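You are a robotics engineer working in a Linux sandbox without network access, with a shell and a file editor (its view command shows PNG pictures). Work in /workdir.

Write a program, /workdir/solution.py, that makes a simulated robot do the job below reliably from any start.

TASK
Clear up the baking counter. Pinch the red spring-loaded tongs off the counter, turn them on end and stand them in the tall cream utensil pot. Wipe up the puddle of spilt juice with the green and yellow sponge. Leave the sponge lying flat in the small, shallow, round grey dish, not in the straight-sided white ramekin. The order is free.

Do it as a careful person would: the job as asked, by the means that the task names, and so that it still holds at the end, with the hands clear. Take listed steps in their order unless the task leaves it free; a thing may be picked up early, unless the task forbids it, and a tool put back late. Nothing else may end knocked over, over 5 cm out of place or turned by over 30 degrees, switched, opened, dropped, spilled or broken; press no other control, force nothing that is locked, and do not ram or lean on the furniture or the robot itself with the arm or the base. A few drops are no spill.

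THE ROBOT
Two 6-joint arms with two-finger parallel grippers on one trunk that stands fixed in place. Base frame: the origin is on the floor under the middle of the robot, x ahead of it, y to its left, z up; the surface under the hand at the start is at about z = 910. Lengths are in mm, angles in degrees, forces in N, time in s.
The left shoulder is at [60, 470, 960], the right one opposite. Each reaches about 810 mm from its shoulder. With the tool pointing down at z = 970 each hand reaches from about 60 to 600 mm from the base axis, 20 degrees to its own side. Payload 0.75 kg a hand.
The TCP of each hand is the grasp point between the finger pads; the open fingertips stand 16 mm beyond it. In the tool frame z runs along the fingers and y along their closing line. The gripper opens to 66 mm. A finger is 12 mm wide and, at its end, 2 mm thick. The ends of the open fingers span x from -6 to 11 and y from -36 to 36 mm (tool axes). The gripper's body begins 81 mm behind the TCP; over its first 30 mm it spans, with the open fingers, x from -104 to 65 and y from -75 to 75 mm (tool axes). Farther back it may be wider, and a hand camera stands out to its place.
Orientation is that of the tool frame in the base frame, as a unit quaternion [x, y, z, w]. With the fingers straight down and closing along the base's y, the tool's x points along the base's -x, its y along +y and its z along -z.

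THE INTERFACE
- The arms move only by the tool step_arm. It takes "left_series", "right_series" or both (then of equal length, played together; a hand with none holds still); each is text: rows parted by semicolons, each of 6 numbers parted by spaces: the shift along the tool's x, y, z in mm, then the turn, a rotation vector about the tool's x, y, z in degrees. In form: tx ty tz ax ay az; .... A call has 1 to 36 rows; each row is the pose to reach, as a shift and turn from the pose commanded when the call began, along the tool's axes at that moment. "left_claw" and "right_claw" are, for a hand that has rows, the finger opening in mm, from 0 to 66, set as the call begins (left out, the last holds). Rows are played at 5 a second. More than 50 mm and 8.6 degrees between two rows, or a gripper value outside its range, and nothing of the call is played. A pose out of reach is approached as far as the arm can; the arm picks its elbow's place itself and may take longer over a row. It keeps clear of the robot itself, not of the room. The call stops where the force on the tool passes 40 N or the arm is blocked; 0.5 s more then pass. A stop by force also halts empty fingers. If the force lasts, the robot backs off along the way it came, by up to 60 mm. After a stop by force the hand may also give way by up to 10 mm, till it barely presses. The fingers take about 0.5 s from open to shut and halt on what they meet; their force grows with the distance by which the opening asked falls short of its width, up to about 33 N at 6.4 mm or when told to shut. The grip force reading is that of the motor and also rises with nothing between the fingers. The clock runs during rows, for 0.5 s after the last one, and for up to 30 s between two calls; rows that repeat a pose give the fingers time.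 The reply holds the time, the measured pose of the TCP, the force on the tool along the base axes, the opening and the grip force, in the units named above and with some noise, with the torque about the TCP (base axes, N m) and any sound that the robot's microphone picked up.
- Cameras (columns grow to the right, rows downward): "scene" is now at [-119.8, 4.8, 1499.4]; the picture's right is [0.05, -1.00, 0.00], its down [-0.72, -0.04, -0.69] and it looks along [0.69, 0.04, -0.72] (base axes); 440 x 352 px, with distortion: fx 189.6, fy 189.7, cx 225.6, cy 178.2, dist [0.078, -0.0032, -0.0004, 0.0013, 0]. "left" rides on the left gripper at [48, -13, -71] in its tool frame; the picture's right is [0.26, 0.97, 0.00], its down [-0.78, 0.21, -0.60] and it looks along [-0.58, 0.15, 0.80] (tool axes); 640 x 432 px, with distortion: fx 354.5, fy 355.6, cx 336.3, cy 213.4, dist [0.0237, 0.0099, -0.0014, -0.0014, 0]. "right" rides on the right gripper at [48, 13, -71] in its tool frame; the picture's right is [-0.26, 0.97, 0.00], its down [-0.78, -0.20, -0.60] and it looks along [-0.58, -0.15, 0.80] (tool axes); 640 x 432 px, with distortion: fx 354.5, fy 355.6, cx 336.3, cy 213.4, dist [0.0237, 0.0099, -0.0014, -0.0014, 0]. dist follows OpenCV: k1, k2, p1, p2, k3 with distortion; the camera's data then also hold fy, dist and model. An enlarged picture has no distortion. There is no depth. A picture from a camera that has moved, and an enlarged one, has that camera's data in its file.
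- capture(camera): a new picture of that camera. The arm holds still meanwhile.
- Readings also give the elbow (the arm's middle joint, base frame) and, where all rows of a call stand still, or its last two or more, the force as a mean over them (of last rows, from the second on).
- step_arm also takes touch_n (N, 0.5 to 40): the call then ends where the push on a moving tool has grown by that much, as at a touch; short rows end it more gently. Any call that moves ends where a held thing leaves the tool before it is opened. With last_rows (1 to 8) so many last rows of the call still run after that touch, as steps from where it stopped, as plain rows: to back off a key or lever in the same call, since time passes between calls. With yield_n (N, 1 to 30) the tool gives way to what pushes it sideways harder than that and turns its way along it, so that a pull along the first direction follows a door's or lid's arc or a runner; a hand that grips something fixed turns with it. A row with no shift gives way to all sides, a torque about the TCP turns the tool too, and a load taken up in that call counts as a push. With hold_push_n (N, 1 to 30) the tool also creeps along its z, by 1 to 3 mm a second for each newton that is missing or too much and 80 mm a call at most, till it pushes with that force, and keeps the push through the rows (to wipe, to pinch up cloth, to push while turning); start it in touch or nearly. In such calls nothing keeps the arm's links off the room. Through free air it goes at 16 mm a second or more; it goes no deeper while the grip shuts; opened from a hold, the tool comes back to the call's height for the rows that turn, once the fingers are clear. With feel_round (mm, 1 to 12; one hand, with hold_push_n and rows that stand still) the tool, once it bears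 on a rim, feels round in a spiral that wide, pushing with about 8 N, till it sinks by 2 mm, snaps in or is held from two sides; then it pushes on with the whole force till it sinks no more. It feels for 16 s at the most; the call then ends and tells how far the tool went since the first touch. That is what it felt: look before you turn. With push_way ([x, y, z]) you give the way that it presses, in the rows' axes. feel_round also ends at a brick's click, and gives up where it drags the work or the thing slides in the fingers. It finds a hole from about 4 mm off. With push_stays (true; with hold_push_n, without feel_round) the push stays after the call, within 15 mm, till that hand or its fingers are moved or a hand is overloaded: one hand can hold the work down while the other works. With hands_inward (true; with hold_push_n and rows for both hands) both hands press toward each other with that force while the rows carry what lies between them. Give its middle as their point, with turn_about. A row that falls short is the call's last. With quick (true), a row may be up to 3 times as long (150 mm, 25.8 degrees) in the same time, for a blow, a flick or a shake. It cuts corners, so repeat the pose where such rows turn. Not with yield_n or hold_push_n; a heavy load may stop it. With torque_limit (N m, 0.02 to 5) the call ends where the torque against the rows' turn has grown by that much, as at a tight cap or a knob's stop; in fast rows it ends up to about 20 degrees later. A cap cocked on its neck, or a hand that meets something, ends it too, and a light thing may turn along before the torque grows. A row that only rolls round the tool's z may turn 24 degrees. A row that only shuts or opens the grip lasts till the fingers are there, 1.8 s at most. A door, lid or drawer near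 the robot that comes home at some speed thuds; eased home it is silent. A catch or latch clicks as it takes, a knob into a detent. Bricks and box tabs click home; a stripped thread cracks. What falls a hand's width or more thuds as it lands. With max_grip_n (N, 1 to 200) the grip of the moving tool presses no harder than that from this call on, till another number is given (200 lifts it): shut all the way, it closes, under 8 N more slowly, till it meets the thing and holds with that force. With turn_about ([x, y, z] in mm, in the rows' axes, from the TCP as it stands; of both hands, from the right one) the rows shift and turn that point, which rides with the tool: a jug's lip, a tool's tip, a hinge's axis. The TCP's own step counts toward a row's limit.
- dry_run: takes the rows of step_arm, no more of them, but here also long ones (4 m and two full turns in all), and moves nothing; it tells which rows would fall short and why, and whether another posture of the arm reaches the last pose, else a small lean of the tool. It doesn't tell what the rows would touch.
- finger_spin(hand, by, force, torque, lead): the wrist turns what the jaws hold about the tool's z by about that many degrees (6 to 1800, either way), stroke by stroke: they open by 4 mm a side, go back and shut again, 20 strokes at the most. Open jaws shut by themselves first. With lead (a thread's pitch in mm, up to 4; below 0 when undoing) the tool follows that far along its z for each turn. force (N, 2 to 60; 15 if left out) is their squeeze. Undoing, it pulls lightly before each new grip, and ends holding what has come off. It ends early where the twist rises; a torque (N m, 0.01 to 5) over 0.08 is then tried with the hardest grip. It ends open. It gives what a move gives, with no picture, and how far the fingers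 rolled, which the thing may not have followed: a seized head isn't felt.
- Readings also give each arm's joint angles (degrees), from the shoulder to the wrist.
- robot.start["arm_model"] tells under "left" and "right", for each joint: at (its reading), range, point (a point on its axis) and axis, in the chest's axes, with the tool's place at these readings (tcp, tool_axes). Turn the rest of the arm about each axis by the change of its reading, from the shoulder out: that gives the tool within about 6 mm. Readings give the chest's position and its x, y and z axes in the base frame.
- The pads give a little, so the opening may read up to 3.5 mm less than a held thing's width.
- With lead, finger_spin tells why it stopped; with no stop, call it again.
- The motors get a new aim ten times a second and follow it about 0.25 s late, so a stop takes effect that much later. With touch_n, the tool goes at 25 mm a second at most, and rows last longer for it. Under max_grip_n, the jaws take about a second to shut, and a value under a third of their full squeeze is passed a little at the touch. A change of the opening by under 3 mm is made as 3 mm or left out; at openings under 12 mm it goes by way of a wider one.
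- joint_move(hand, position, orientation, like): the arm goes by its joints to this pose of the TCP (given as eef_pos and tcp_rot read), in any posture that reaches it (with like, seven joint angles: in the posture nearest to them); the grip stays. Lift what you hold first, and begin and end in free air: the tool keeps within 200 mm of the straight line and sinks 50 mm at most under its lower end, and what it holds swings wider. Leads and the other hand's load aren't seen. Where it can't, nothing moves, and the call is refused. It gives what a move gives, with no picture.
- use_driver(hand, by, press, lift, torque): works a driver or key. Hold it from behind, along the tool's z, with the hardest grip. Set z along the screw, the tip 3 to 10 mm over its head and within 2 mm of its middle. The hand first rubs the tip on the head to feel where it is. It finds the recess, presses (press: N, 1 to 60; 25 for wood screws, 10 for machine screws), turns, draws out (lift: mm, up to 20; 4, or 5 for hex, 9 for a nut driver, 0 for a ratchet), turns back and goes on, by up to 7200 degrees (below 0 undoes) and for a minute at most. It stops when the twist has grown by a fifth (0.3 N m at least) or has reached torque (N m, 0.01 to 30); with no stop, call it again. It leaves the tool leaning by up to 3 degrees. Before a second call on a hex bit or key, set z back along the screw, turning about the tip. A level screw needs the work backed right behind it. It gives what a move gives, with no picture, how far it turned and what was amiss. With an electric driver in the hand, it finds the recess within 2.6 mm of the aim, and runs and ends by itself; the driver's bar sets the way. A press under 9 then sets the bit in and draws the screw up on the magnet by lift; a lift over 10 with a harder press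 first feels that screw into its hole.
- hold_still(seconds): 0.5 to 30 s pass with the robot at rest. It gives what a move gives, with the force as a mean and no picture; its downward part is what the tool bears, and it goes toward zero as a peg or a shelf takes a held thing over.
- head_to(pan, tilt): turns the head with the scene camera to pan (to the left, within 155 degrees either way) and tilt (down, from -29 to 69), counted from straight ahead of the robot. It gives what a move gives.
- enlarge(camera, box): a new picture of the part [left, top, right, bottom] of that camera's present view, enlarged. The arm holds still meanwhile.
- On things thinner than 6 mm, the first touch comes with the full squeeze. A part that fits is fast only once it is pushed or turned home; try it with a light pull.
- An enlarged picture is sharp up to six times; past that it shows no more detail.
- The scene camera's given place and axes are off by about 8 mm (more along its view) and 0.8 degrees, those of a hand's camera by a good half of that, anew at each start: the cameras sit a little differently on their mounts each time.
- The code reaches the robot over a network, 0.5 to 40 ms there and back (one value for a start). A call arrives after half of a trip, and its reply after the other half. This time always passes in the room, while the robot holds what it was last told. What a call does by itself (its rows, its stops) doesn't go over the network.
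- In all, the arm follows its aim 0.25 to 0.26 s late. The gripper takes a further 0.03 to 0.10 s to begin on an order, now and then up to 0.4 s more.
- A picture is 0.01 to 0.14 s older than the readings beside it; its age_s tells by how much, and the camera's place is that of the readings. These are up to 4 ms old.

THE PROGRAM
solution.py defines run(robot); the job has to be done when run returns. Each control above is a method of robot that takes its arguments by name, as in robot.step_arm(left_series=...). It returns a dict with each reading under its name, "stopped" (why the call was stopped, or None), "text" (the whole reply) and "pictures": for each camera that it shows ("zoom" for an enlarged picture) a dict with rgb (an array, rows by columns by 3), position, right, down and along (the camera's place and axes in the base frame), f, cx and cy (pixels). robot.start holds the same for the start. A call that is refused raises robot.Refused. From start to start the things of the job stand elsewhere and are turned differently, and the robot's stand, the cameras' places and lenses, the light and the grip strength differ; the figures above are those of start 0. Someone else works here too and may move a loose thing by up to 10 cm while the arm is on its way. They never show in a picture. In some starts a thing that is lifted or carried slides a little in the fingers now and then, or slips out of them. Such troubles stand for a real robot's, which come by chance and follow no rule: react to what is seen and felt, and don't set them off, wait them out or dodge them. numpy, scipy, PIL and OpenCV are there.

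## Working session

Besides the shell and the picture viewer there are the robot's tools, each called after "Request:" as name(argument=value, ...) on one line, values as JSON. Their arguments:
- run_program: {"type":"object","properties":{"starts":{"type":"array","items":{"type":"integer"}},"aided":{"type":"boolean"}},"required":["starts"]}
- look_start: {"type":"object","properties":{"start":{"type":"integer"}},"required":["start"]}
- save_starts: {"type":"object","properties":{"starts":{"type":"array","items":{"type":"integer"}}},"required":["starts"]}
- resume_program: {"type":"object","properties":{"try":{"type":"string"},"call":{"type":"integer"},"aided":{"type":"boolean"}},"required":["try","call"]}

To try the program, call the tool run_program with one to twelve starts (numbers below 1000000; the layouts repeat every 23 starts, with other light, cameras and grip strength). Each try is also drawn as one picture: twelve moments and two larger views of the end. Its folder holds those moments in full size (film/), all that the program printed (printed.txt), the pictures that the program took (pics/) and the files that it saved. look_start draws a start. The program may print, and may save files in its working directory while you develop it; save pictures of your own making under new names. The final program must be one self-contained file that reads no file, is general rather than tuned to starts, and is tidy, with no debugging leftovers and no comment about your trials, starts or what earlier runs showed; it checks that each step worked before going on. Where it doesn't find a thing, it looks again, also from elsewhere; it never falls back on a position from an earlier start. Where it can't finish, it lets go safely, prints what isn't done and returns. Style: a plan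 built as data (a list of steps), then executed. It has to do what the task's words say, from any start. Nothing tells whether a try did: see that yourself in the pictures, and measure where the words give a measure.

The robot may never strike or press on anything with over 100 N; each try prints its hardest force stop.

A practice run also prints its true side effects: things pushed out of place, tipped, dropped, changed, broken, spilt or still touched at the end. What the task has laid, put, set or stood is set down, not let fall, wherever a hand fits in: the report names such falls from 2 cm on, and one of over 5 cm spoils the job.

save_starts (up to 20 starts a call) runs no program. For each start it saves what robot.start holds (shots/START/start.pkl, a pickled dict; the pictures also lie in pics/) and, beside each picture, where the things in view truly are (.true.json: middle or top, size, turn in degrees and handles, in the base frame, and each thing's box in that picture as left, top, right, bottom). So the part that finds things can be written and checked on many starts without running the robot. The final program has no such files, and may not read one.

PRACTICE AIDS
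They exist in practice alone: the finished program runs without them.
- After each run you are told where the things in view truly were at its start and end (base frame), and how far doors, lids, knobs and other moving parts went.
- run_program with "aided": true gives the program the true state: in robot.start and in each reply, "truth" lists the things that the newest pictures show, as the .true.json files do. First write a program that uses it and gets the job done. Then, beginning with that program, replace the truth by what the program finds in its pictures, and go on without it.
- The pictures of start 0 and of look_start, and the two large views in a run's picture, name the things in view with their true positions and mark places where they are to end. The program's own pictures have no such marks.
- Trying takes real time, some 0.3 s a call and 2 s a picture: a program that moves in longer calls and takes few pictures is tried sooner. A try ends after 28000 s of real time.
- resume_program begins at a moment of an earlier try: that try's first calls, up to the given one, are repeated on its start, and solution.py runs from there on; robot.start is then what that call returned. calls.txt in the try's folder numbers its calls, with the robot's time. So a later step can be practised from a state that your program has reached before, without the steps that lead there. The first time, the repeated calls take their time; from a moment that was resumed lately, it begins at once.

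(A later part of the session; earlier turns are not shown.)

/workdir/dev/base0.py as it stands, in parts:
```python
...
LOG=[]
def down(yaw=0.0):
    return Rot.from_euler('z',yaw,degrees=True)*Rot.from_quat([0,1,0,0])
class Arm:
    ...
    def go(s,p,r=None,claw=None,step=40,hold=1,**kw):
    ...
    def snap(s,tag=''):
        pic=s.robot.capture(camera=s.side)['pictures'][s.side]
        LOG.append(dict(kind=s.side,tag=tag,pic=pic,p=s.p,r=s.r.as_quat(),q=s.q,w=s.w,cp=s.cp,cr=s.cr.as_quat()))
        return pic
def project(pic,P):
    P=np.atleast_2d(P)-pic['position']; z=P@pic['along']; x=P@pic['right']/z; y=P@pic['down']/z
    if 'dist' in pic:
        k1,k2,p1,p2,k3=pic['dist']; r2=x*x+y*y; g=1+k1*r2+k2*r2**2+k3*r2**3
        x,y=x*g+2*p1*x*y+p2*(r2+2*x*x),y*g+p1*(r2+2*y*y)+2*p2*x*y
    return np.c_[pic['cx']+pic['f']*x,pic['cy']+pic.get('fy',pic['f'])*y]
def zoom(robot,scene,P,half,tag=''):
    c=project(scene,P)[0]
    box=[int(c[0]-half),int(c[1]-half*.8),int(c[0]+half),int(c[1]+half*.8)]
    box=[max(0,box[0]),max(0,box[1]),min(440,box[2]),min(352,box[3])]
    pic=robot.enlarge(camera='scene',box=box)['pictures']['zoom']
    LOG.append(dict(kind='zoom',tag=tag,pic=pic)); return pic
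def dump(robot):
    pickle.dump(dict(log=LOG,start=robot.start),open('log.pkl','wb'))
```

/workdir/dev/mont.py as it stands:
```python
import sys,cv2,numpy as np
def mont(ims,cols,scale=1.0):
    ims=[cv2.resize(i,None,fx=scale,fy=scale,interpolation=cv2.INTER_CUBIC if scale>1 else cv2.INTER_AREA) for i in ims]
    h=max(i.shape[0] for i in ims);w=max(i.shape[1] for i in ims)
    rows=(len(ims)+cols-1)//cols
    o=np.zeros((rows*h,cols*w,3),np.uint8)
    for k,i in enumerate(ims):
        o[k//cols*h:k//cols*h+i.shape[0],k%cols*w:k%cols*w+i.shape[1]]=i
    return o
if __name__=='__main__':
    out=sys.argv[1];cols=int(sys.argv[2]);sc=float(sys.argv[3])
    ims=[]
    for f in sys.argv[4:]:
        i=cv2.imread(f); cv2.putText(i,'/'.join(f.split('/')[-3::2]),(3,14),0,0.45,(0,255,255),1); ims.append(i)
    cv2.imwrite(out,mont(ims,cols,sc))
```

View /workdir/view/m1.png

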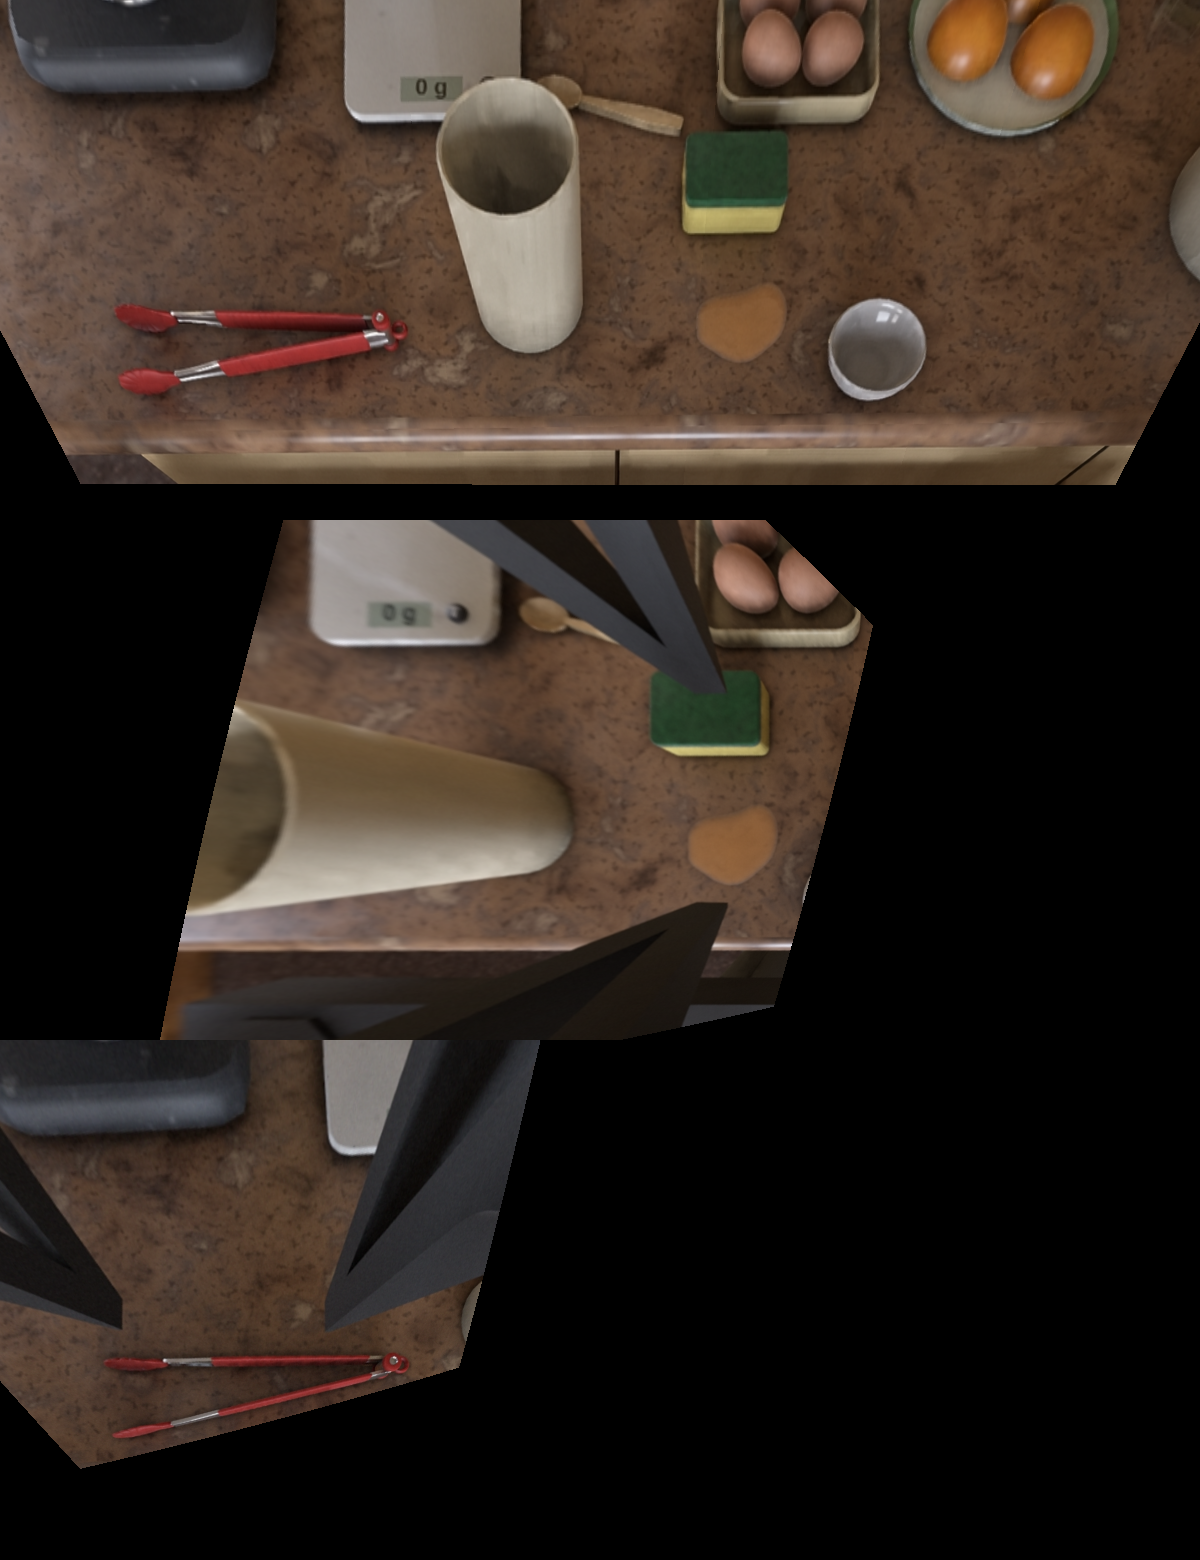

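```bash
cd /workdir; cat > dev/reg1.py <<'E'
import sys; sys.path.insert(0,'dev')
from base0 import *
from mont import mont
from scipy.optimize import least_squares
np.set_printoptions(suppress=True,linewidth=200)
X0,X1,Y0,Y1=180,700,-600,600
RES=1.0
def ortho(pic,z=910,res=RES,box=(X0,X1,Y0,Y1),src=None):
    xs=np.arange(box[0],box[1],res); ys=np.arange(box[2],box[3],res)
    P=np.stack([*np.meshgrid(xs,ys,indexing='ij'),np.full((len(xs),len(ys)),z)],-1).reshape(-1,3)
    uv=project(pic,P).astype(np.float32).reshape(len(xs),len(ys),2)
    rel=P-pic['position']
    front=(rel@pic['along']>0.6*np.linalg.norm(rel,axis=1)).reshape(uv.shape[:2])
    h,w=pic['rgb'].shape[:2]
    ok=front&(uv[...,0]>0)&(uv[...,0]<w-1)&(uv[...,1]>0)&(uv[...,1]<h-1)
    im=cv2.remap(pic['rgb'] if src is None else src,uv,None,cv2.INTER_LINEAR); im[~ok]=0
    return im,ok
def grain(im,ok):
    f=im.astype(np.float32)+4; s=cv2.GaussianBlur(f,(0,0),1.5)
    brown=ok&(s[...,0]>1.15*s[...,1])&(s[...,0]<1.9*s[...,1])&(s[...,0]>1.3*s[...,2])&(s[...,0]<170)&(s[...,0]>35)
    m=cv2.erode(cv2.morphologyEx(brown.astype(np.uint8),cv2.MORPH_CLOSE,np.ones((5,5),np.uint8))&ok,np.ones((7,7),np.uint8)).astype(np.float32)
    g=np.log(f.sum(2))
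    b=lambda s:cv2.GaussianBlur(g*m,(0,0),s)/(cv2.GaussianBlur(m,(0,0),s)+1e-4)
    return np.clip(b(1.2)-b(7),-.15,.15)*m,m
def moved(pic,x):
    R=Rot.from_rotvec(np.radians(x[3:])); q=dict(pic); q['position']=pic['position']+x[:3]
    for k in('right','down','along'): q[k]=R.apply(pic[k])
    return q
def register(pic,G,Gm,verbose=False):
    x=np.zeros(6)
    for it,(S,H) in enumerate([(36,24),(12,18),(5,14)]):
        cur=moved(pic,x); g,m=grain(*ortho(cur))
        A=[];B=[]
        st=H
        for i in range(H,g.shape[0]-H,st):
            for j in range(H,g.shape[1]-H,st):
                if m[i-H:i+H,j-H:j+H].mean()<0.7: continue
                i0,j0=max(0,i-H-S),max(0,j-H-S)
                win=G[i0:i+H+S,j0:j+H+S]
                if Gm[i0:i+H+S,j0:j+H+S].mean()<0.3: continue
                c=cv2.matchTemplate(win,g[i-H:i+H,j-H:j+H],cv2.TM_CCOEFF_NORMED)
                a,b=np.unravel_index(c.argmax(),c.shape)
                if c[a,b]<0.4 or a in(0,c.shape[0]-1) or b in (0,c.shape[1]-1): continue
                da=(c[a-1,b]-c[a+1,b])/(2*(c[a-1,b]+c[a+1,b]-2*c[a,b])); db=(c[a,b-1]-c[a,b+1])/(2*(c[a,b-1]+c[a,b+1]-2*c[a,b]))
                A.append([X0+(i-.5)*RES,Y0+(j-.5)*RES,910]);B.append([X0+(i0+a+da+H-.5)*RES,Y0+(j0+b+db+H-.5)*RES,910])
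        if len(A)<6: return None,0,0
        A=np.array(A);B=np.array(B)
        rays=A-cur['position']; rays=Rot.from_rotvec(np.radians(x[3:])).inv().apply(rays)
        def res(x):
            d=Rot.from_rotvec(np.radians(x[3:])).apply(rays); o=pic['position']+x[:3]
            return (o+d*((910-o[2])/d[:,2])[:,None]-B)[:,:2]
        if it==0:
            _,inl=cv2.estimateAffine2D(A[:,:2].copy(),B[:,:2].copy(),ransacReprojThreshold=4); inl=inl.ravel()>0
        else: inl=np.ones(len(A),bool)
        x=least_squares(lambda x:np.r_[res(x)[inl].ravel(),x[:3]/30,x[3:]/6],x,loss='cauchy',f_scale=1.0 if it else 2).x
        e=np.linalg.norm(res(x),axis=1)
        if verbose: print(it,len(A),inl.sum(),(e<1.5).sum(),x.round(1))
    return x,(e<1.5).sum(),np.median(e)
if __name__=='__main__':
  D=pickle.load(open(sys.argv[1]+'/log.pkl','rb')); log=D['log']
  M=None
  for e in log:
    if e['tag']=='map':
        im,ok=ortho(e['pic'])
        if M is None: M=im;OK=ok
        else: M[ok&~OK]=im[ok&~OK]; OK|=ok
  G,Gm=grain(M,OK)
  cv2.imwrite('view/m1.png',np.clip(128+G*800,0,255))
  for e in log:
    if e['kind'] in('left','right'):
        t=time.time()
        x,n,med=register(e['pic'],G,Gm)
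        if x is None: print('fail'); continue
        R=Rot.from_rotvec(np.radians(x[3:])); tp=e['pic']['position']+x[:3]+R.apply(e['p']-e['pic']['position'])
        print(e['kind'],e['p'],e['q'][[0,1,3,4,5,6]],'n',n,'med %.2f'%med,'dcam',x[:3].round(1),'rot',x[3:].round(1),'dtcp',(tp-e['p']).round(1),'%.1fs'%(time.time()-t))
E
python3 dev/reg1.py runs/005_start0
```

```text
right [ 300.5 -469.9 1158.4] [  0.  -19.3  90.7   0.1 108.9   0. ] n 317 med 0.40 dcam [  1.8 -15.    8.7] rot [-1.6 -0.2 -0.1] dtcp [  2.1 -17.1   9.2] 0.6s
right [ 396.7 -299.  1150.4] [ 26.9   6.9  63.7   0.  109.5  26.8] n 334 med 0.49 dcam [-0.6 -9.5  0.6] rot [-1.2 -1.2  0.3] dtcp [  0.9 -10.7   1.9] 0.6s
right [ 397.2 -201.3 1098.5] [ 38.6  16.3  60.8  -0.1 103.7  38.4] n 299 med 0.44 dcam [-2.7 -8.9 -1.9] rot [-0.8 -1.4  0.3] dtcp [-1.  -9.5 -0.5] 0.5s
right [ 399.6 -199.8 1099.4] [ 38.7  16.6  60.1  -0.5 103.6 -51.5] n 334 med 0.71 dcam [ 3.4 -9.  -1.2] rot [ 0.1 -0.   0.7] dtcp [ 2.8 -8.7 -1.1] 0.7s
right [ 457.3 -152.8 1088.4] [ 38.8  44.6  13.9  -0.5 121.7 -51.6] n 259 med 0.50 dcam [ 4.  -6.8 -1.9] rot [0.2 0.1 0.6] dtcp [ 3.4 -6.4 -1.8] 0.7s
right [ 459.7 -152.7 1009.8] [ 38.6  35.3  47.3  -0.5 100.  -51.7] n 111 med 0.37 dcam [ 2.  -8.7 -3.5] rot [ 0.2 -0.1  0.8] dtcp [ 1.4 -8.2 -3.3] 0.5s
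right [ 458.7 -153.7  970.4] [ 38.6  34.3  56.5  -0.5  91.8 -51.7] n 97 med 0.37 dcam [ 1.3 -8.7 -3.3] rot [ 0.1 -0.2  0.8] dtcp [ 0.9 -8.4 -3.2] 0.4s
right [ 458.8 -153.7  970.4] [ 38.6  34.2  56.7  -0.5  91.6 -51.7] n 59 med 0.30 dcam [ 1.8 -9.3 -3.7] rot [ 0.3 -0.1  1. ] dtcp [ 1.1 -8.7 -3.5] 0.4s
right [ 459.  -153.6  970.4] [ 38.6  34.1  56.8  -0.5  91.4 -51.7] n 30 med 0.86 dcam [ 1.1 -9.4 -4.7] rot [ 0.4 -0.4  0.6] dtcp [ 1.1 -8.7 -4.3] 0.4s
right [ 457.1 -154.5 1087.8] [ 38.6  41.9  19.4  -0.4 118.8 -51.7] n 262 med 0.53 dcam [ 4.3 -7.3 -2.6] rot [0.2 0.2 0.7] dtcp [ 3.5 -6.9 -2.5] 0.7s
right [ 359.3 -232.1 1098.2] [ 38.8   6.1  75.1  -0.5 100.3 128.4] n 276 med 0.24 dcam [-5.8 -7.9 -4. ] rot [-1.8 -1.6  0.6] dtcp [ -3.4 -10.1  -2.8] 0.5s
right [ 260.4 -432.8 1166.6] [ 10.6 -25.3  93.9  -0.1 111.7  10.7] n 368 med 0.37 dcam [ -0.3 -14.4   7.9] rot [-1.3 -0.5 -0.1] dtcp [  0.3 -16.1   8.6] 0.6s
left [ 300.5  470.2 1158. ] [ -0.1 -19.3  90.8   0.  108.9  -0.1] n 304 med 0.47 dcam [-12.    0.4  -5.8] rot [-1.1 -1.1 -3.6] dtcp [-10.   -3.9  -5. ] 0.5s
left [ 339.3  342.8 1099.5] [24.6 -9.2 92.8 -0.1 97.  24.5] n 337 med 0.60 dcam [-10.1  -2.7  -0.2] rot [-1.4 -0.5 -3.3] dtcp [-8.8 -7.1 -0. ] 0.6s
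left [ 339.8  340.7 1100. ] [ 25.   -9.2  92.7  -0.2  96.7 -65. ] n 355 med 0.68 dcam [-11.5  -6.8  -4.7] rot [-0.7 -1.3 -2.9] dtcp [-12.3  -8.2  -3.9] 0.7s
left [ 343.7  301.5 1033.7] [ 30.8  -5.5 101.4  -0.2  83.8 -59.1] n 247 med 0.55 dcam [-11.2  -7.3  -3.6] rot [-0.6 -1.3 -2.9] dtcp [-12.2  -8.7  -2.8] 0.5s
left [343.  299.3 983.5] [ 31.2  -3.6 109.1  -0.2  74.3 -58.7] n 141 med 0.44 dcam [-11.2  -7.2  -3. ] rot [-0.6 -1.3 -2.9] dtcp [-12.2  -8.5  -2.2] 0.5s
left [ 339.2  300.7 1147.8] [ 31.4  -4.   77.6  -0.4 106.4 -18.9] n 401 med 0.66 dcam [-11.3  -6.   -6. ] rot [-0.9 -1.3 -2.9] dtcp [-11.3  -9.1  -4.6] 0.7s
fail
fail[ WARN:0@0.651] global loadsave.cpp:1063 imwrite_ Unsupported depth image for selected encoder is fallbacked to CV_8U.
/workdir/dev/reg1.py:11: RuntimeWarning: overflow encountered in cast
  uv=project(pic,P).astype(np.float32).reshape(len(xs),len(ys),2)
```

```bash
cd /workdir; cat > dev/fing0.py <<'E'
import sys; sys.path.insert(0,'dev')
from base0 import *
from mont import mont
np.set_printoptions(suppress=True,linewidth=200)
ims=[]
for s in range(40):
    d=pickle.load(open(f'shots/{s}/start.pkl','rb'))
    for side in('left','right'):
        pic=d['pictures'][side]; p=np.array(d[side+'_eef_pos']); r=Rot.from_quat(d[side+'_tcp_rot'])
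        if s<10: print(s,side,r.inv().apply(pic['position']-p).round(1),r.inv().apply(pic['along']).round(2),r.inv().apply(pic['right']).round(2),pic['f'],pic['cx'],pic['cy'],pic['dist'],pic['rgb'].shape, d['pictures']['scene']['f'],d['pictures']['scene']['position'],d['pictures']['scene']['rgb'].shape)
        if s<6:
            im=(255*(pic['rgb']/255.)**.6).astype(np.uint8)
            for y in(-33,33):
                for x in(-6,6):
                    uv=project(pic,p+r.apply([x,y,16]))[0]; cv2.circle(im,tuple(int(v) for v in uv.round()),2,(0,255,0),-1)
            ims.append(im[...,::-1].copy())
cv2.imwrite('view/m1.png',mont(ims,4,.75))
E
python3 dev/fing0.py
```

```text
0 left [ 47.2 -12.6 -70. ] [-0.58  0.15  0.8 ] [0.26 0.97 0.  ] 354.5 336.3 213.4 [ 0.0237  0.0099 -0.0014 -0.0014  0.    ] (432, 640, 3) 189.6 [-119.8    4.8 1499.4] (352, 440, 3)
0 right [ 48.6  12.8 -70.6] [-0.58 -0.15  0.8 ] [-0.25  0.97  0.  ] 354.5 336.3 213.4 [ 0.0237  0.0099 -0.0014 -0.0014  0.    ] (432, 640, 3) 189.6 [-119.8    4.8 1499.4] (352, 440, 3)
1 left [ 48.7 -13.2 -69.9] [-0.57  0.15  0.8 ] [0.26 0.97 0.  ] 354.5 336.3 213.4 [ 0.0237  0.0099 -0.0014 -0.0014  0.    ] (432, 640, 3) 164.2 [-130.8   15.5 1486.6] (352, 440, 3)
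1 right [ 47.5  13.1 -70.5] [-0.58 -0.15  0.8 ] [-0.26  0.97  0.  ] 354.5 336.3 213.4 [ 0.0237  0.0099 -0.0014 -0.0014  0.    ] (432, 640, 3) 164.2 [-130.8   15.5 1486.6] (352, 440, 3)
2 left [ 47.3 -12.1 -70.3] [-0.58  0.15  0.8 ] [0.25 0.97 0.  ] 354.5 336.3 213.4 [ 0.0237  0.0099 -0.0014 -0.0014  0.    ] (432, 640, 3) 157.8 [-119.2   -5.5 1500.4] (352, 440, 3)
2 right [ 48.5  12.7 -70.7] [-0.58 -0.15  0.8 ] [-0.26  0.97 -0.  ] 354.5 336.3 213.4 [ 0.0237  0.0099 -0.0014 -0.0014  0.    ] (432, 640, 3) 157.8 [-119.2   -5.5 1500.4] (352, 440, 3)
3 left [ 47.4 -12.5 -70.1] [-0.58  0.15  0.8 ] [ 0.25  0.97 -0.  ] 354.5 336.3 213.4 [ 0.0237  0.0099 -0.0014 -0.0014  0.    ] (432, 640, 3) 171.0 [-125.4   15.1 1493. ] (352, 440, 3)
3 right [ 48.2  12.5 -70.6] [-0.58 -0.15  0.8 ] [-0.26  0.97 -0.  ] 354.5 336.3 213.4 [ 0.0237  0.0099 -0.0014 -0.0014  0.    ] (432, 640, 3) 171.0 [-125.4   15.1 1493. ] (352, 440, 3)
4 left [ 47.2 -12.7 -70.6] [-0.58  0.15  0.8 ] [ 0.26  0.97 -0.  ] 354.5 336.3 213.4 [ 0.0237  0.0099 -0.0014 -0.0014  0.    ] (432, 640, 3) 174.6 [-120.    -4.9 1499.1] (352, 440, 3)
4 right [ 48.2  13.  -70.8] [-0.58 -0.15  0.8 ] [-0.26  0.97 -0.  ] 354.5 336.3 213.4 [ 0.0237  0.0099 -0.0014 -0.0014  0.    ] (432, 640, 3) 174.6 [-120.    -4.9 1499.1] (352, 440, 3)
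5 left [ 47.9 -11.7 -69.9] [-0.58  0.15  0.8 ] [ 0.26  0.97 -0.  ] 354.5 336.3 213.4 [ 0.0237  0.0099 -0.0014 -0.0014  0.    ] (432, 640, 3) 164.2 [-116.3   11.3 1506.3] (352, 440, 3)
5 right [ 48.2  12.1 -70.8] [-0.58 -0.15  0.8 ] [-0.26  0.97 -0.  ] 354.5 336.3 213.4 [ 0.0237  0.0099 -0.0014 -0.0014  0.    ] (432, 640, 3) 164.2 [-116.3   11.3 1506.3] (352, 440, 3)
6 left [ 49.  -12.3 -69.7] [-0.58  0.15  0.8 ] [ 0.26  0.97 -0.  ] 354.5 336.3 213.4 [ 0.0237  0.0099 -0.0014 -0.0014  0.    ] (432, 640, 3) 187.8 [-118.3  -14.  1503.5] (352, 440, 3)
6 right [ 48.   13.  -70.7] [-0.58 -0.15  0.8 ] [-0.26  0.97 -0.  ] 354.5 336.3 213.4 [ 0.0237  0.0099 -0.0014 -0.0014  0.    ] (432, 640, 3) 187.8 [-118.3  -14.  1503.5] (352, 440, 3)
7 left [ 47.5 -12.8 -69.9] [-0.58  0.15  0.8 ] [0.26 0.97 0.  ] 354.5 336.3 213.4 [ 0.0237  0.0099 -0.0014 -0.0014  0.    ] (432, 640, 3) 194.9 [-110.7    0.2 1517. ] (352, 440, 3)
7 right [ 48.6  12.6 -70.7] [-0.58 -0.15  0.8 ] [-0.26  0.97  0.  ] 354.5 336.3 213.4 [ 0.0237  0.0099 -0.0014 -0.0014  0.    ] (432, 640, 3) 194.9 [-110.7    0.2 1517. ] (352, 440, 3)
8 left [ 48.2 -11.8 -69.9] [-0.58  0.15  0.8 ] [0.26 0.97 0.  ] 354.5 336.3 213.4 [ 0.0237  0.0099 -0.0014 -0.0014  0.    ] (432, 640, 3) 177.9 [-120.3   -1.8 1498.4] (352, 440, 3)
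8 right [ 48.2  12.4 -70.6] [-0.58 -0.15  0.8 ] [-0.26  0.97 -0.  ] 354.5 336.3 213.4 [ 0.0237  0.0099 -0.0014 -0.0014  0.    ] (432, 640, 3) 177.9 [-120.3   -1.8 1498.4] (352, 440, 3)
9 left [ 49.  -12.6 -69.8] [-0.58  0.15  0.8 ] [0.26 0.97 0.  ] 354.5 336.3 213.4 [ 0.0237  0.0099 -0.0014 -0.0014  0.    ] (432, 640, 3) 193.6 [-124.7    3.9 1492.2] (352, 440, 3)
9 right [ 47.8  12.8 -70.9] [-0.58 -0.15  0.8 ] [-0.26  0.97 -0.  ] 354.5 336.3 213.4 [ 0.0237  0.0099 -0.0014 -0.0014  0.    ] (432, 640, 3) 193.6 [-124.7    3.9 1492.2] (352, 440, 3)
```

View /workdir/view/m1.png

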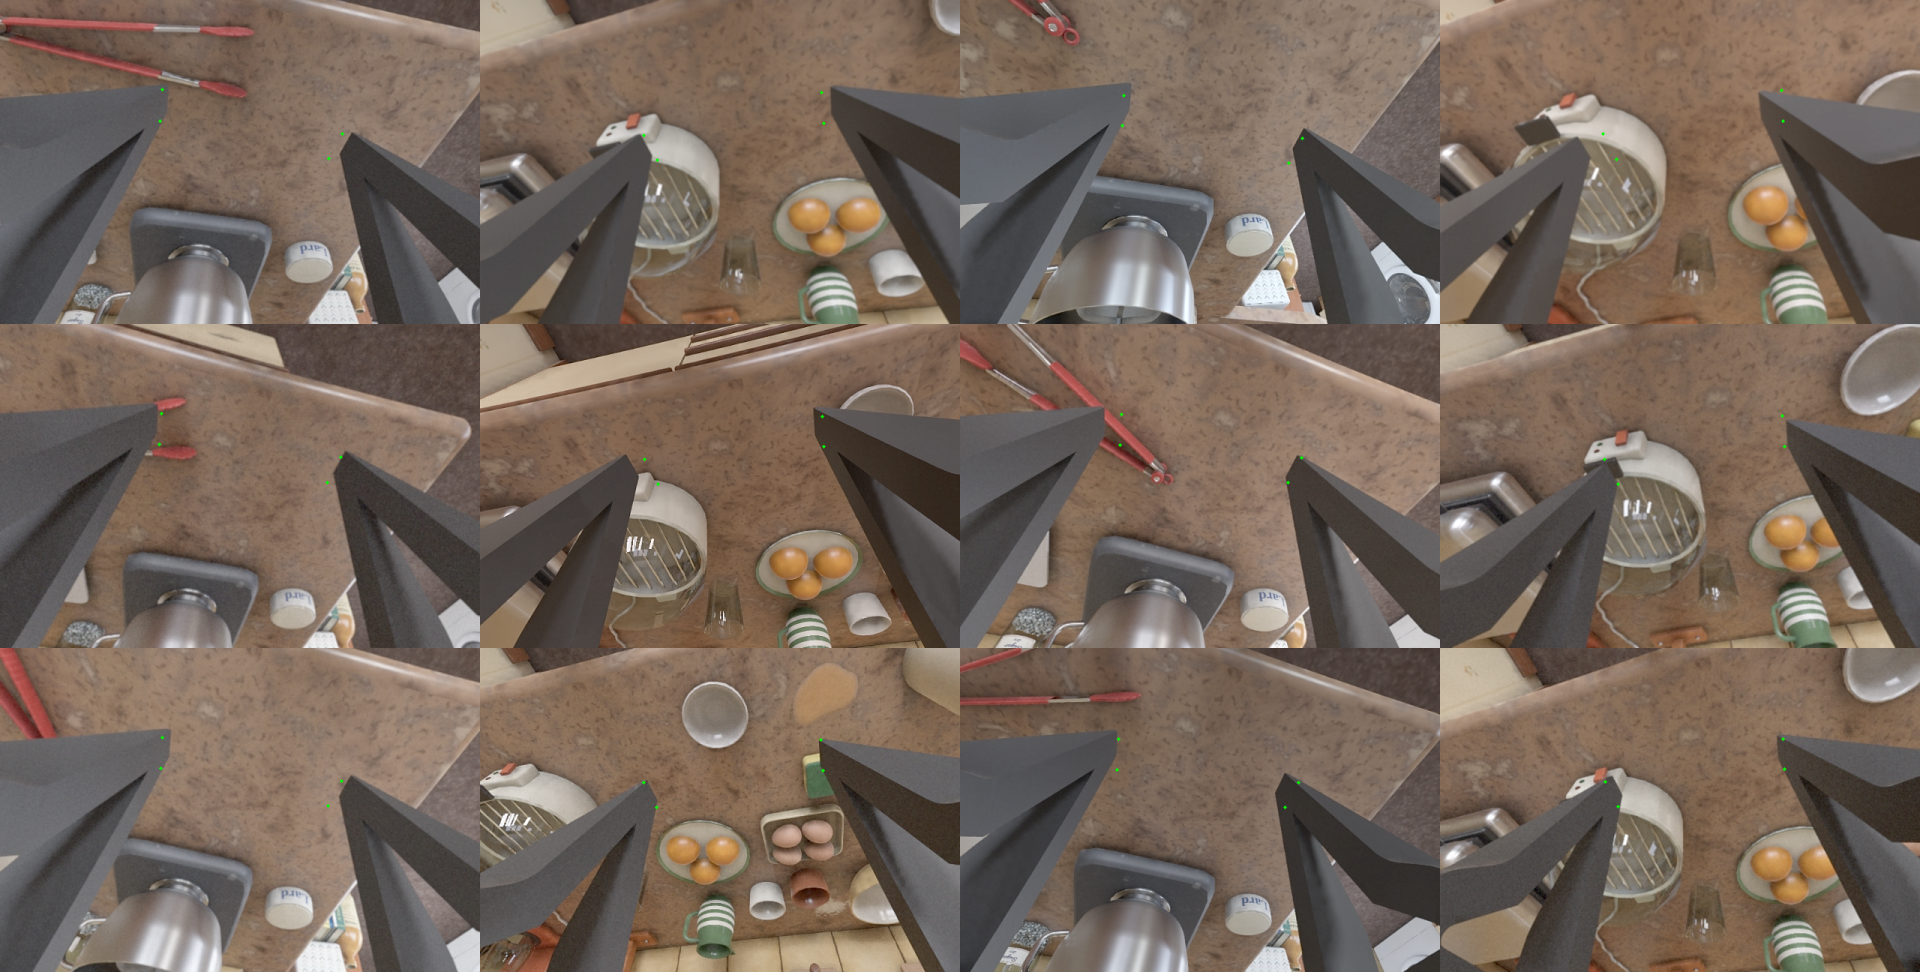

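```bash
cd /workdir; cat > dev/fing1.py <<'E'
import sys; sys.path.insert(0,'dev')
from base0 import *
from mont import mont
from scipy.ndimage import map_coordinates
from scipy.optimize import least_squares
np.set_printoptions(suppress=True,linewidth=200,precision=2)
def toolcam(d,side):
    pic=dict(d['pictures'][side]); p=np.array(d[side+'_eef_pos']); r=Rot.from_quat(d[side+'_tcp_rot']).inv()
    pic['position']=r.apply(pic['position']-p)
    for k in('right','down','along'): pic[k]=r.apply(pic[k])
    return pic
def back(pic,uv,y):
    K=np.array([[pic['f'],0,pic['cx']],[0,pic['fy'],pic['cy']],[0,0,1]])
    n=cv2.undistortPoints(np.array(uv,float).reshape(-1,1,2),K,pic['dist']).reshape(-1,2)
    d=n[:,:1]*pic['right']+n[:,1:]*pic['down']+pic['along']
    return pic['position']+d*((y-pic['position'][1])/d[:,1])[:,None]
out={'left':[np.array([[123,121.5],[223,114],[222,152],[176,241]],float),np.array([[551,238],[471,177],[454,205],[471,304]],float)]}
out['right']=[np.array([[135,243],[216,180],[229,208],[209,305]],float),np.array([[568,124],[468,115],[468,152],[515,240]],float)]
def edgepts(poly):
    P=[];N=[]
    c=(poly[0]+poly[3])/2
    for a,b in zip(poly[:-1],poly[1:]):
        t=np.linspace(.08,.92,16)[:,None]; n=np.array([b[1]-a[1],a[0]-b[0]]);n/=np.linalg.norm(n)
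        if n@(a-c)<0:n=-n
        P.append(a+t*(b-a));N.append(np.tile(n,(16,1)))
    return np.array(P),np.array(N)
res={'left':[],'right':[]};ims=[]
for s in range(40):
    d=pickle.load(open(f'shots/{s}/start.pkl','rb'))
    for side in('left','right'):
        pic=toolcam(d,side); F=np.log(cv2.GaussianBlur(pic['rgb'][...,0].astype(np.float32),(0,0),.8)+8)
        cs=[]
        for poly in out[side]:
            P,N=edgepts(poly); p=P.reshape(-1,2);n=N.reshape(-1,2)
            sh=np.stack(np.meshgrid(np.arange(-55,56),np.arange(-45,46)),-1).reshape(-1,1,2)
            val=lambda q:map_coordinates(F,[q[...,1],q[...,0]],order=1,mode='nearest')
            sc=np.tanh((val(p+sh+2*n)-val(p+sh-2*n))/.5).mean(1); b=sh[sc.argmax(),0]
            lines=[]
            for Pk,Nk in zip(P,N):
                t=np.linspace(-4,4,33)[:,None,None]; q=Pk+b+t*Nk; g=val(q+Nk)-val(q-Nk)
                e=q[g.argmax(0),np.arange(16)]
                l=cv2.fitLine(e.astype(np.float32),cv2.DIST_HUBER,0,.01,.01).ravel(); lines.append(np.cross([l[2],l[3],1],[l[2]+l[0],l[3]+l[1],1]))
            c1=np.cross(lines[0],lines[1]);c1=c1[:2]/c1[2];c2=np.cross(lines[1],lines[2]);c2=c2[:2]/c2[2]
            d0=np.array([lines[0][1],-lines[0][0]]);d0*=np.sign(d0@(poly[0]-poly[1]))/np.linalg.norm(d0)
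            d2=np.array([lines[2][1],-lines[2][0]]);d2*=np.sign(d2@(poly[3]-poly[2]))/np.linalg.norm(d2)
            cs.append(np.r_[c1+80*d0,c1,c2,c2+80*d2,sc.max()])
        res[side].append(cs)
for side in res:
    a=np.array(res[side]); print(side); print(np.median(a,0)); print(a.mean(0)); print(a.std(0)); print(a[:,:,8].min(0))
    pic=toolcam(d,side); pic['position']=np.array([48,-12.6 if side=='left' else 12.6,-70.4])
    for k,y in enumerate((-33,33)): print(back(pic,a.mean(0)[k,:8],y))
pickle.dump(res,open('dev/tips.pkl','wb'))
E
python3 dev/fing1.py
cat dev/base0.py > solution.py; cat >> solution.py <<'E'
def run(robot):
    np.set_printoptions(suppress=True,linewidth=200)
    L=Arm(robot,'left');R=Arm(robot,'right')
    robot.head_to(pan=-30,tilt=30)
    scene=robot.capture(camera='scene')['pictures']['scene']
    P=np.array([330,-270,1150.])
    v=P+[0,0,90]-scene['position']; v/=np.linalg.norm(v)
    h=np.cross([0,0,1],v);h/=np.linalg.norm(h); z=-np.cross(v,h)
    for x in (-v,-h,h):
        rot=Rot.from_matrix(np.c_[x,np.cross(z,x),z])
        R.cp,R.cr=R.p,R.r
        R.go(P,down(-30)*Rot.from_euler('y',0)); R.go(P,rot); R.snap()
        zoom(robot,scene,R.p-90*z,55,'hand')
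    R.go(P,down(-30))
    R.cp,R.cr=R.p,R.r
    for k in range(3):
        R.go([330,-400,990],down(0),hold=2)
    r=R.go([330,-400,900],down(0),touch_n=4,step=5);print(r['text'])
    for k in range(2):
        r=robot.step_arm(right_series='0 0 0 0 0 0;0 0 0 0 0 0');print(r['right_eef_pos'],r['right_wrist_force'])
    for k in range(8):
        r=robot.step_arm(right_series='0 0 -2 0 0 0');print(r['right_eef_pos'],r['right_wrist_force'])
    for k in range(8):
        r=robot.step_arm(right_series='1 0 0 0 0 0');print(r['right_eef_pos'],r['right_wrist_force'])
    for k in range(8):
        r=robot.step_arm(right_series='0 1 0 0 0 0');print(r['right_eef_pos'],r['right_wrist_force'])
    for k in range(8):
        r=robot.step_arm(right_series='0 -1 0 0 0 0');print(r['right_eef_pos'],r['right_wrist_force'])
    dump(robot)
E
```

```text
left
[[133.14 114.04 212.8  108.95 210.9  145.57 172.76 215.49   0.6 ]
 [520.36 218.23 457.06 170.56 440.91 198.99 456.91 277.42   0.78]]
[[135.37 115.12 215.06 108.81 213.15 146.76 175.2  217.17   0.6 ]
 [521.88 217.35 457.08 170.61 441.43 199.61 457.17 278.03   0.8 ]]
[[11.79 14.5  11.7  11.74 10.86 10.65 12.22 11.08  0.07]
 [13.15 10.44 13.23  9.5  12.26  8.99 13.93  9.03  0.06]]
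[0.44 0.68]
[[ 24.54 -33.   -25.9 ]
 [  9.91 -33.    14.65]
 [ -0.68 -33.    14.99]
 [ -3.03 -33.   -12.42]]
[[ 16.77  33.   -15.42]
 [  8.51  33.    16.65]
 [ -1.67  33.    16.68]
 [ -7.25  33.    -9.56]]
right
[[155.75 221.15 218.49 171.17 232.45 199.83 217.38 278.36   0.7 ]
 [530.84 118.96 451.38 110.96 453.32 148.83 490.26 220.03   0.75]]
[[152.56 220.73 214.87 170.68 230.02 198.68 214.   277.04   0.69]
 [531.41 118.64 451.86 111.03 454.08 148.18 491.12 219.05   0.75]]
[[15.57 11.45 14.76  9.97 13.19  9.   14.89  9.1   0.08]
 [13.35 16.01 13.37 13.17 12.61 11.48 14.29 12.    0.07]]
[0.48 0.53]
[[ 15.64 -33.   -15.08]
 [  8.22 -33.    17.03]
 [ -1.61 -33.    17.09]
 [ -7.16 -33.    -9.24]]
[[ 23.8   33.   -25.  ]
 [  7.78  33.    19.1 ]
 [ -3.18  33.    19.38]
 [ -5.49  33.    -9.85]]
```

Request:
run_program(starts=[10])

```text
start 10: the program ran to its end; ended at 53 s after 53 calls; force stops 0; side effects: cubby sponge was laid on the spill, not wiped over it; picture: runs/006_start10/film.png
truly, at the start (base frame, mm): tongs middle [492.0, 370.0, 925.0], turned 4.0 degrees; utensil pot middle [482.0, 44.0, 975.0], turned 16.0 degrees; sponge middle [549.0, -139.0, 926.0]; soap dish middle [450.0, -395.0, 926.0], turned -128.0 degrees; egg steamer switch middle [427.0, -618.0, 937.0], turned to 0.0 degrees (shut 0.0, open 16.0); egg steamer lid middle [526.0, -630.0, 1024.0], turned to -0.0 degrees (shut 0.0, open 95.0); egg steamer middle [531.0, -630.0, 949.0], turned -90.0 degrees; orange half middle [675.0, -425.0, 931.0], turned -90.0 degrees
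truly, at the end (base frame, mm): tongs middle [492.0, 370.0, 925.0], turned 4.0 degrees; utensil pot middle [482.0, 44.0, 975.0], turned 16.0 degrees; sponge middle [549.0, -139.0, 926.0]; soap dish middle [450.0, -395.0, 926.0], turned -128.0 degrees; egg steamer switch middle [427.0, -618.0, 937.0], turned to 0.0 degrees (shut 0.0, open 16.0); egg steamer lid middle [526.0, -630.0, 1024.0], turned to -0.0 degrees (shut 0.0, open 95.0); egg steamer middle [531.0, -630.0, 949.0], turned -90.0 degrees; scone ring drawer middle [557.0, -290.0, 755.0], slid to 0.0 (shut 0.0, open 359.0); orange half middle [675.0, -425.0, 931.0], turned -90.0 degrees; orange half middle [695.0, -345.0, 931.0], turned -90.0 degrees; flat plate middle [705.0, -390.0, 912.0], turned -90.0 degrees; egg middle [668.0, -212.0, 934.0], turned -176.0 degrees; egg middle [667.0, -155.0, 934.0], turned 147.0 degrees; egg dish middle [685.0, -181.0, 921.0], turned -90.0 degrees; orange half middle [750.0, -400.0, 931.0], turned -90.0 degrees; egg middle [718.0, -215.0, 934.0], turned 158.0 degrees
truly, parts that move: egg steamer switch turns from 0 (shut) to 16 (open) degrees: 0 at the start, 0 to 0 on the way, 0 at the end; egg steamer lid turns from 0 (shut) to 95 (open) degrees: -0 at the start, -0 to -0 on the way, -0 at the end; scone ring drawer slides from 0 (shut) to 359 (open) mm: 0 at the start, 0 to 0 on the way, 0 at the end
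 0.  121.3   0.5  70.8  13.9] stopped in row 7 (right hand): the force on the tool changed by as much as was asked; the commanded pose now lies on the row's line, as far along as the tool got
t: 27.2
left_eef_pos: [300.3, 470.8, 1157.9]
left_tcp_rot: [0.0, 1.0, -0.001, -0.004]
left_wrist_force: [0.5, 0.5, 0.1]
left_moment: [0.03, -0.04, 0.01]
left_width: 66.1
left_grip_force: 0.1
left_joint angles: [-0.2, -19.2, 0.0, 90.8, 0.1, 109.0, -0.2]
left_elbow: [18.2, 469.9, 1263.2]
right_eef_pos: [329.4, -398.6, 972.1]
right_tcp_rot: [-0.003, 1.0, 0.006, 0.008]
right_wrist_force: [-6.8, -0.5, -6.5]
right_moment: [0.01, -0.46, 0.02]
right_width: 66.1
right_grip_force: 0.0
right_joint angles: [14.5, -13.1, 0.0, 121.3, 0.5, 70.8, 13.9]
right_elbow: [49.9, -471.9, 1265.9]
right joints allow a turn about the tool's z of: [160.0, -190.0]
chest position: [-0.1, -0.1, 960.0]
chest axes: [[1.0, 0.0, 0.0], [0.0, 1.0, 0.0], [0.0, 0.0, 1.0]]
head pan, tilt: [-30.1, 30.1]
stopped in row 7 (right hand): the force on the tool changed by as much as was asked; the commanded pose now lies on the row's line, as far along as the tool got
[329.5, -398.6, 972.3] [-6.1, -0.9, -5.8]
[329.7, -398.6, 972.6] [-5.9, 0.2, -5.3]
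[328.4, -399.1, 972.9] [-3.9, 0.4, -6.7]
[328.5, -399.2, 974.9] [-2.2, 0.7, -7.0]
[328.7, -399.0, 976.9] [-0.5, 0.8, -8.2]
[328.8, -399.1, 978.6] [0.1, 0.3, -7.9]
[328.3, -399.5, 979.1] [0.4, 1.7, -9.0]
[329.3, -399.3, 981.7] [1.7, -0.2, -9.1]
[329.2, -399.6, 983.0] [1.7, 2.4, -8.9]
[328.4, -399.8, 984.0] [2.8, 1.2, -8.6]
[328.5, -399.9, 984.8] [6.1, 2.1, -5.7]
[328.0, -400.0, 985.3] [5.0, 1.7, -7.2]
[327.7, -399.9, 986.5] [6.4, 1.7, -5.8]
[327.6, -399.9, 987.2] [10.8, 1.0, -1.8]
[326.7, -400.3, 987.7] [14.0, 2.8, 0.9]
[326.6, -400.3, 987.7] [12.7, 2.8, 1.5]
[325.5, -400.5, 987.8] [12.6, 0.6, 0.5]
[325.1, -400.5, 988.2] [13.1, 1.2, 0.2]
[324.2, -399.6, 988.1] [13.1, 1.6, -1.4]
[323.8, -398.5, 988.1] [11.7, 1.1, -1.8]
[323.3, -397.7, 988.1] [11.1, 2.1, -1.8]
[323.1, -396.7, 988.2] [11.9, 2.6, -1.1]
[322.9, -396.4, 988.2] [9.5, 0.5, -2.5]
[322.3, -395.8, 988.2] [6.4, -0.8, -4.0]
[322.0, -393.8, 988.2] [3.3, -0.1, -4.9]
[322.0, -393.7, 988.3] [3.5, -0.1, -4.7]
[322.0, -393.5, 988.4] [4.9, -0.1, -2.0]
[321.9, -393.5, 988.5] [5.4, 1.9, 0.1]
[321.9, -393.5, 988.5] [5.7, 2.9, 0.7]
[322.1, -394.2, 988.5] [4.7, 3.3, 0.2]
[322.1, -394.3, 988.5] [6.3, 3.0, 0.4]
[322.5, -395.9, 988.6] [5.7, 3.0, -1.4]
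[322.9, -396.6, 988.8] [8.8, 3.2, -1.0]
[323.1, -398.4, 988.8] [6.1, 3.3, -1.0]
```

```bash
cd /workdir; head -12 runs/006_start10/printed.txt | cut -c1-220; cat > dev/shape.py <<'E'
import sys; sys.path.insert(0,'dev')
from base0 import *
from mont import mont
log=pickle.load(open('runs/006_start10/log.pkl','rb'))['log']
ims=[]
for k,(a,b) in enumerate(zip(log[::2],log[1::2])):
    r=Rot.from_quat(a['r']); 
    u,z=np.meshgrid(np.arange(-150,150,.5),np.arange(-260,40,.5))
    P=np.stack([u*0,u,z] if k==0 else [u,u*0,z],-1).reshape(-1,3)
    uv=project(b['pic'],a['p']+r.apply(P)).astype(np.float32).reshape(*u.shape,2)
    im=cv2.remap((255*(b['pic']['rgb']/255.)**.6).astype(np.uint8),uv,None,cv2.INTER_CUBIC)[...,::-1].copy()
    for v in range(-150,150,50): cv2.line(im,((v+150)*2,0),((v+150)*2,600),(0,255,0),1); cv2.putText(im,str(v),((v+150)*2,590),0,.5,(0,255,255))
    for v in range(-250,40,50): cv2.line(im,(0,(v+260)*2),(600,(v+260)*2),(0,255,0),1); cv2.putText(im,str(v),(0,(v+260)*2),0,.5,(0,255,255))
    ims.append(im)
cv2.imwrite('view/m1.png',mont(ims,3))
E
python3 dev/shape.py
```

```text
right go [ 330. -270. 1150.] err [-4.6 -3.5 -0.2] [-0.3 -0.1  0.3] f [-9.  -8.8 -9.1] w 66.1 q [ 36.7  -3.1   0.   76.3  -0.2 107.   66.3] None
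right go [ 330. -270. 1150.] err [-1.   0.8 -0.3] [-0.5 -0.3 -0. ] f [-15.3  -5.3 -11.6] w 66.1 q [ 24.    7.9   0.   67.6  25.9 121.7  60.5] None
right go [ 330. -270. 1150.] err [ 5.6  1.9 -7. ] [-0.6  1.6  0.1] f [14.3  9.2 11.1] w 66.1 q [ 35.9  -0.1   0.   74.1   0.6 107.6  65.9] None
right go [ 330. -270. 1150.] err [-0.3 -0.7  0.1] [ 0.2  0.  -0.1] f [-15.1  -4.7 -11.2] w 66.1 q [ 23.4   7.9   0.   67.7  26.5 121.8 -29.8] None
right go [ 330. -270. 1150.] err [ 3.9  1.8 -7.7] [-0.5  1.2  0.5] f [ 0.3 -0.2 -7.7] w 66.1 q [ 36.2  -0.8   0.   75.    0.4 106.9  65.8] None
right go [ 330. -270. 1150.] err [ 0.9  0.8 -0.3] [-0.1  0.4  0.6] f [5.7 2.2 7.2] w 66.1 q [ 23.7   8.7   0.   66.8  26.4 122.4 150. ] None
right go [ 330. -270. 1150.] err [ 5.6  2.4 -6.9] [-0.7  1.5 -0.2] f [13.8  8.7  8.6] w 66.1 q [ 36.1  -0.1   0.   74.1   0.4 107.6  66.4] None
right go [ 330. -400.  990.] err [2.  4.6 1.2] [ 0.5 -0.2  0.2] f [11.1  4.4  2.3] w 66.1 q [ 15.  -13.    0.  117.5   0.5  75.2  14.5] None
right go [ 330. -400.  990.] err [1.9 4.5 1.1] [ 0.5 -0.2  0.2] f [11.1  4.2  2. ] w 66.1 q [ 15.  -13.    0.  117.5   0.5  75.2  14.5] None
right go [ 330. -400.  990.] err [1.8 4.4 1. ] [ 0.5 -0.2  0.2] f [8.4 4.3 1.8] w 66.1 q [ 15.  -13.    0.  117.6   0.5  75.2  14.5] None
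right go [ 330. -400.  900.] err [-0.6  1.4 72.1] [ 0.7 -0.9  0.3] f [-6.8 -0.5 -6.5] w 66.1 q [ 14.5 -13.1   0.  121.3   0.5  70.8  13.9] stopped in row 7 (right hand): the force on the tool changed by as much as was as
t: 27.2
```

View /workdir/view/m1.png

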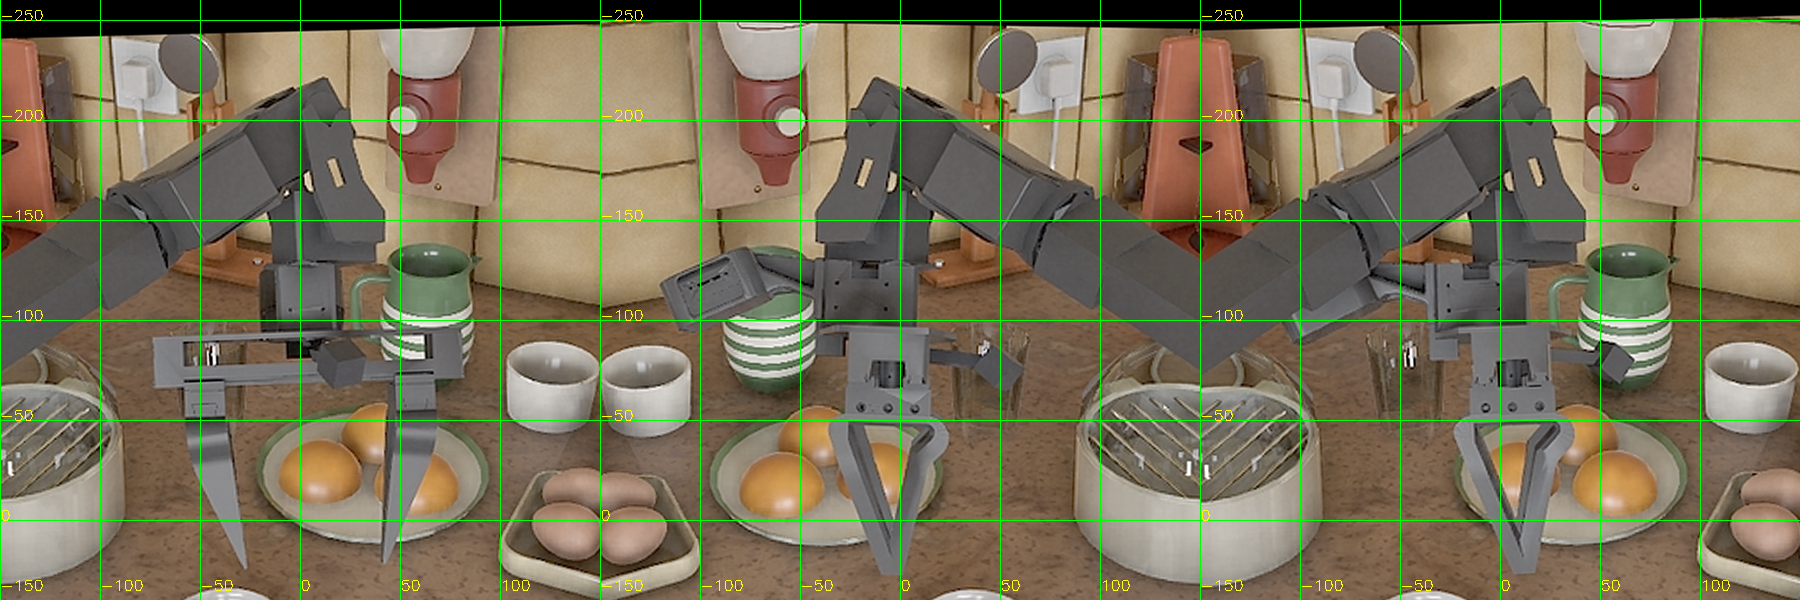

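```bash
cd /workdir; cat dev/base0.py > solution.py; cat >> solution.py <<'E'
def run(robot):
    robot.head_to(pan=0,tilt=48)
    scene=robot.capture(camera='scene')['pictures']['scene']
    LOG.append(dict(kind='scene',tag='',pic=scene))
    for y in (420,140,-140,-420):
        zoom(robot,scene,[420,y,910],scene['f']*.29,'map')
    dump(robot)
E
```

```text
(no output)
```

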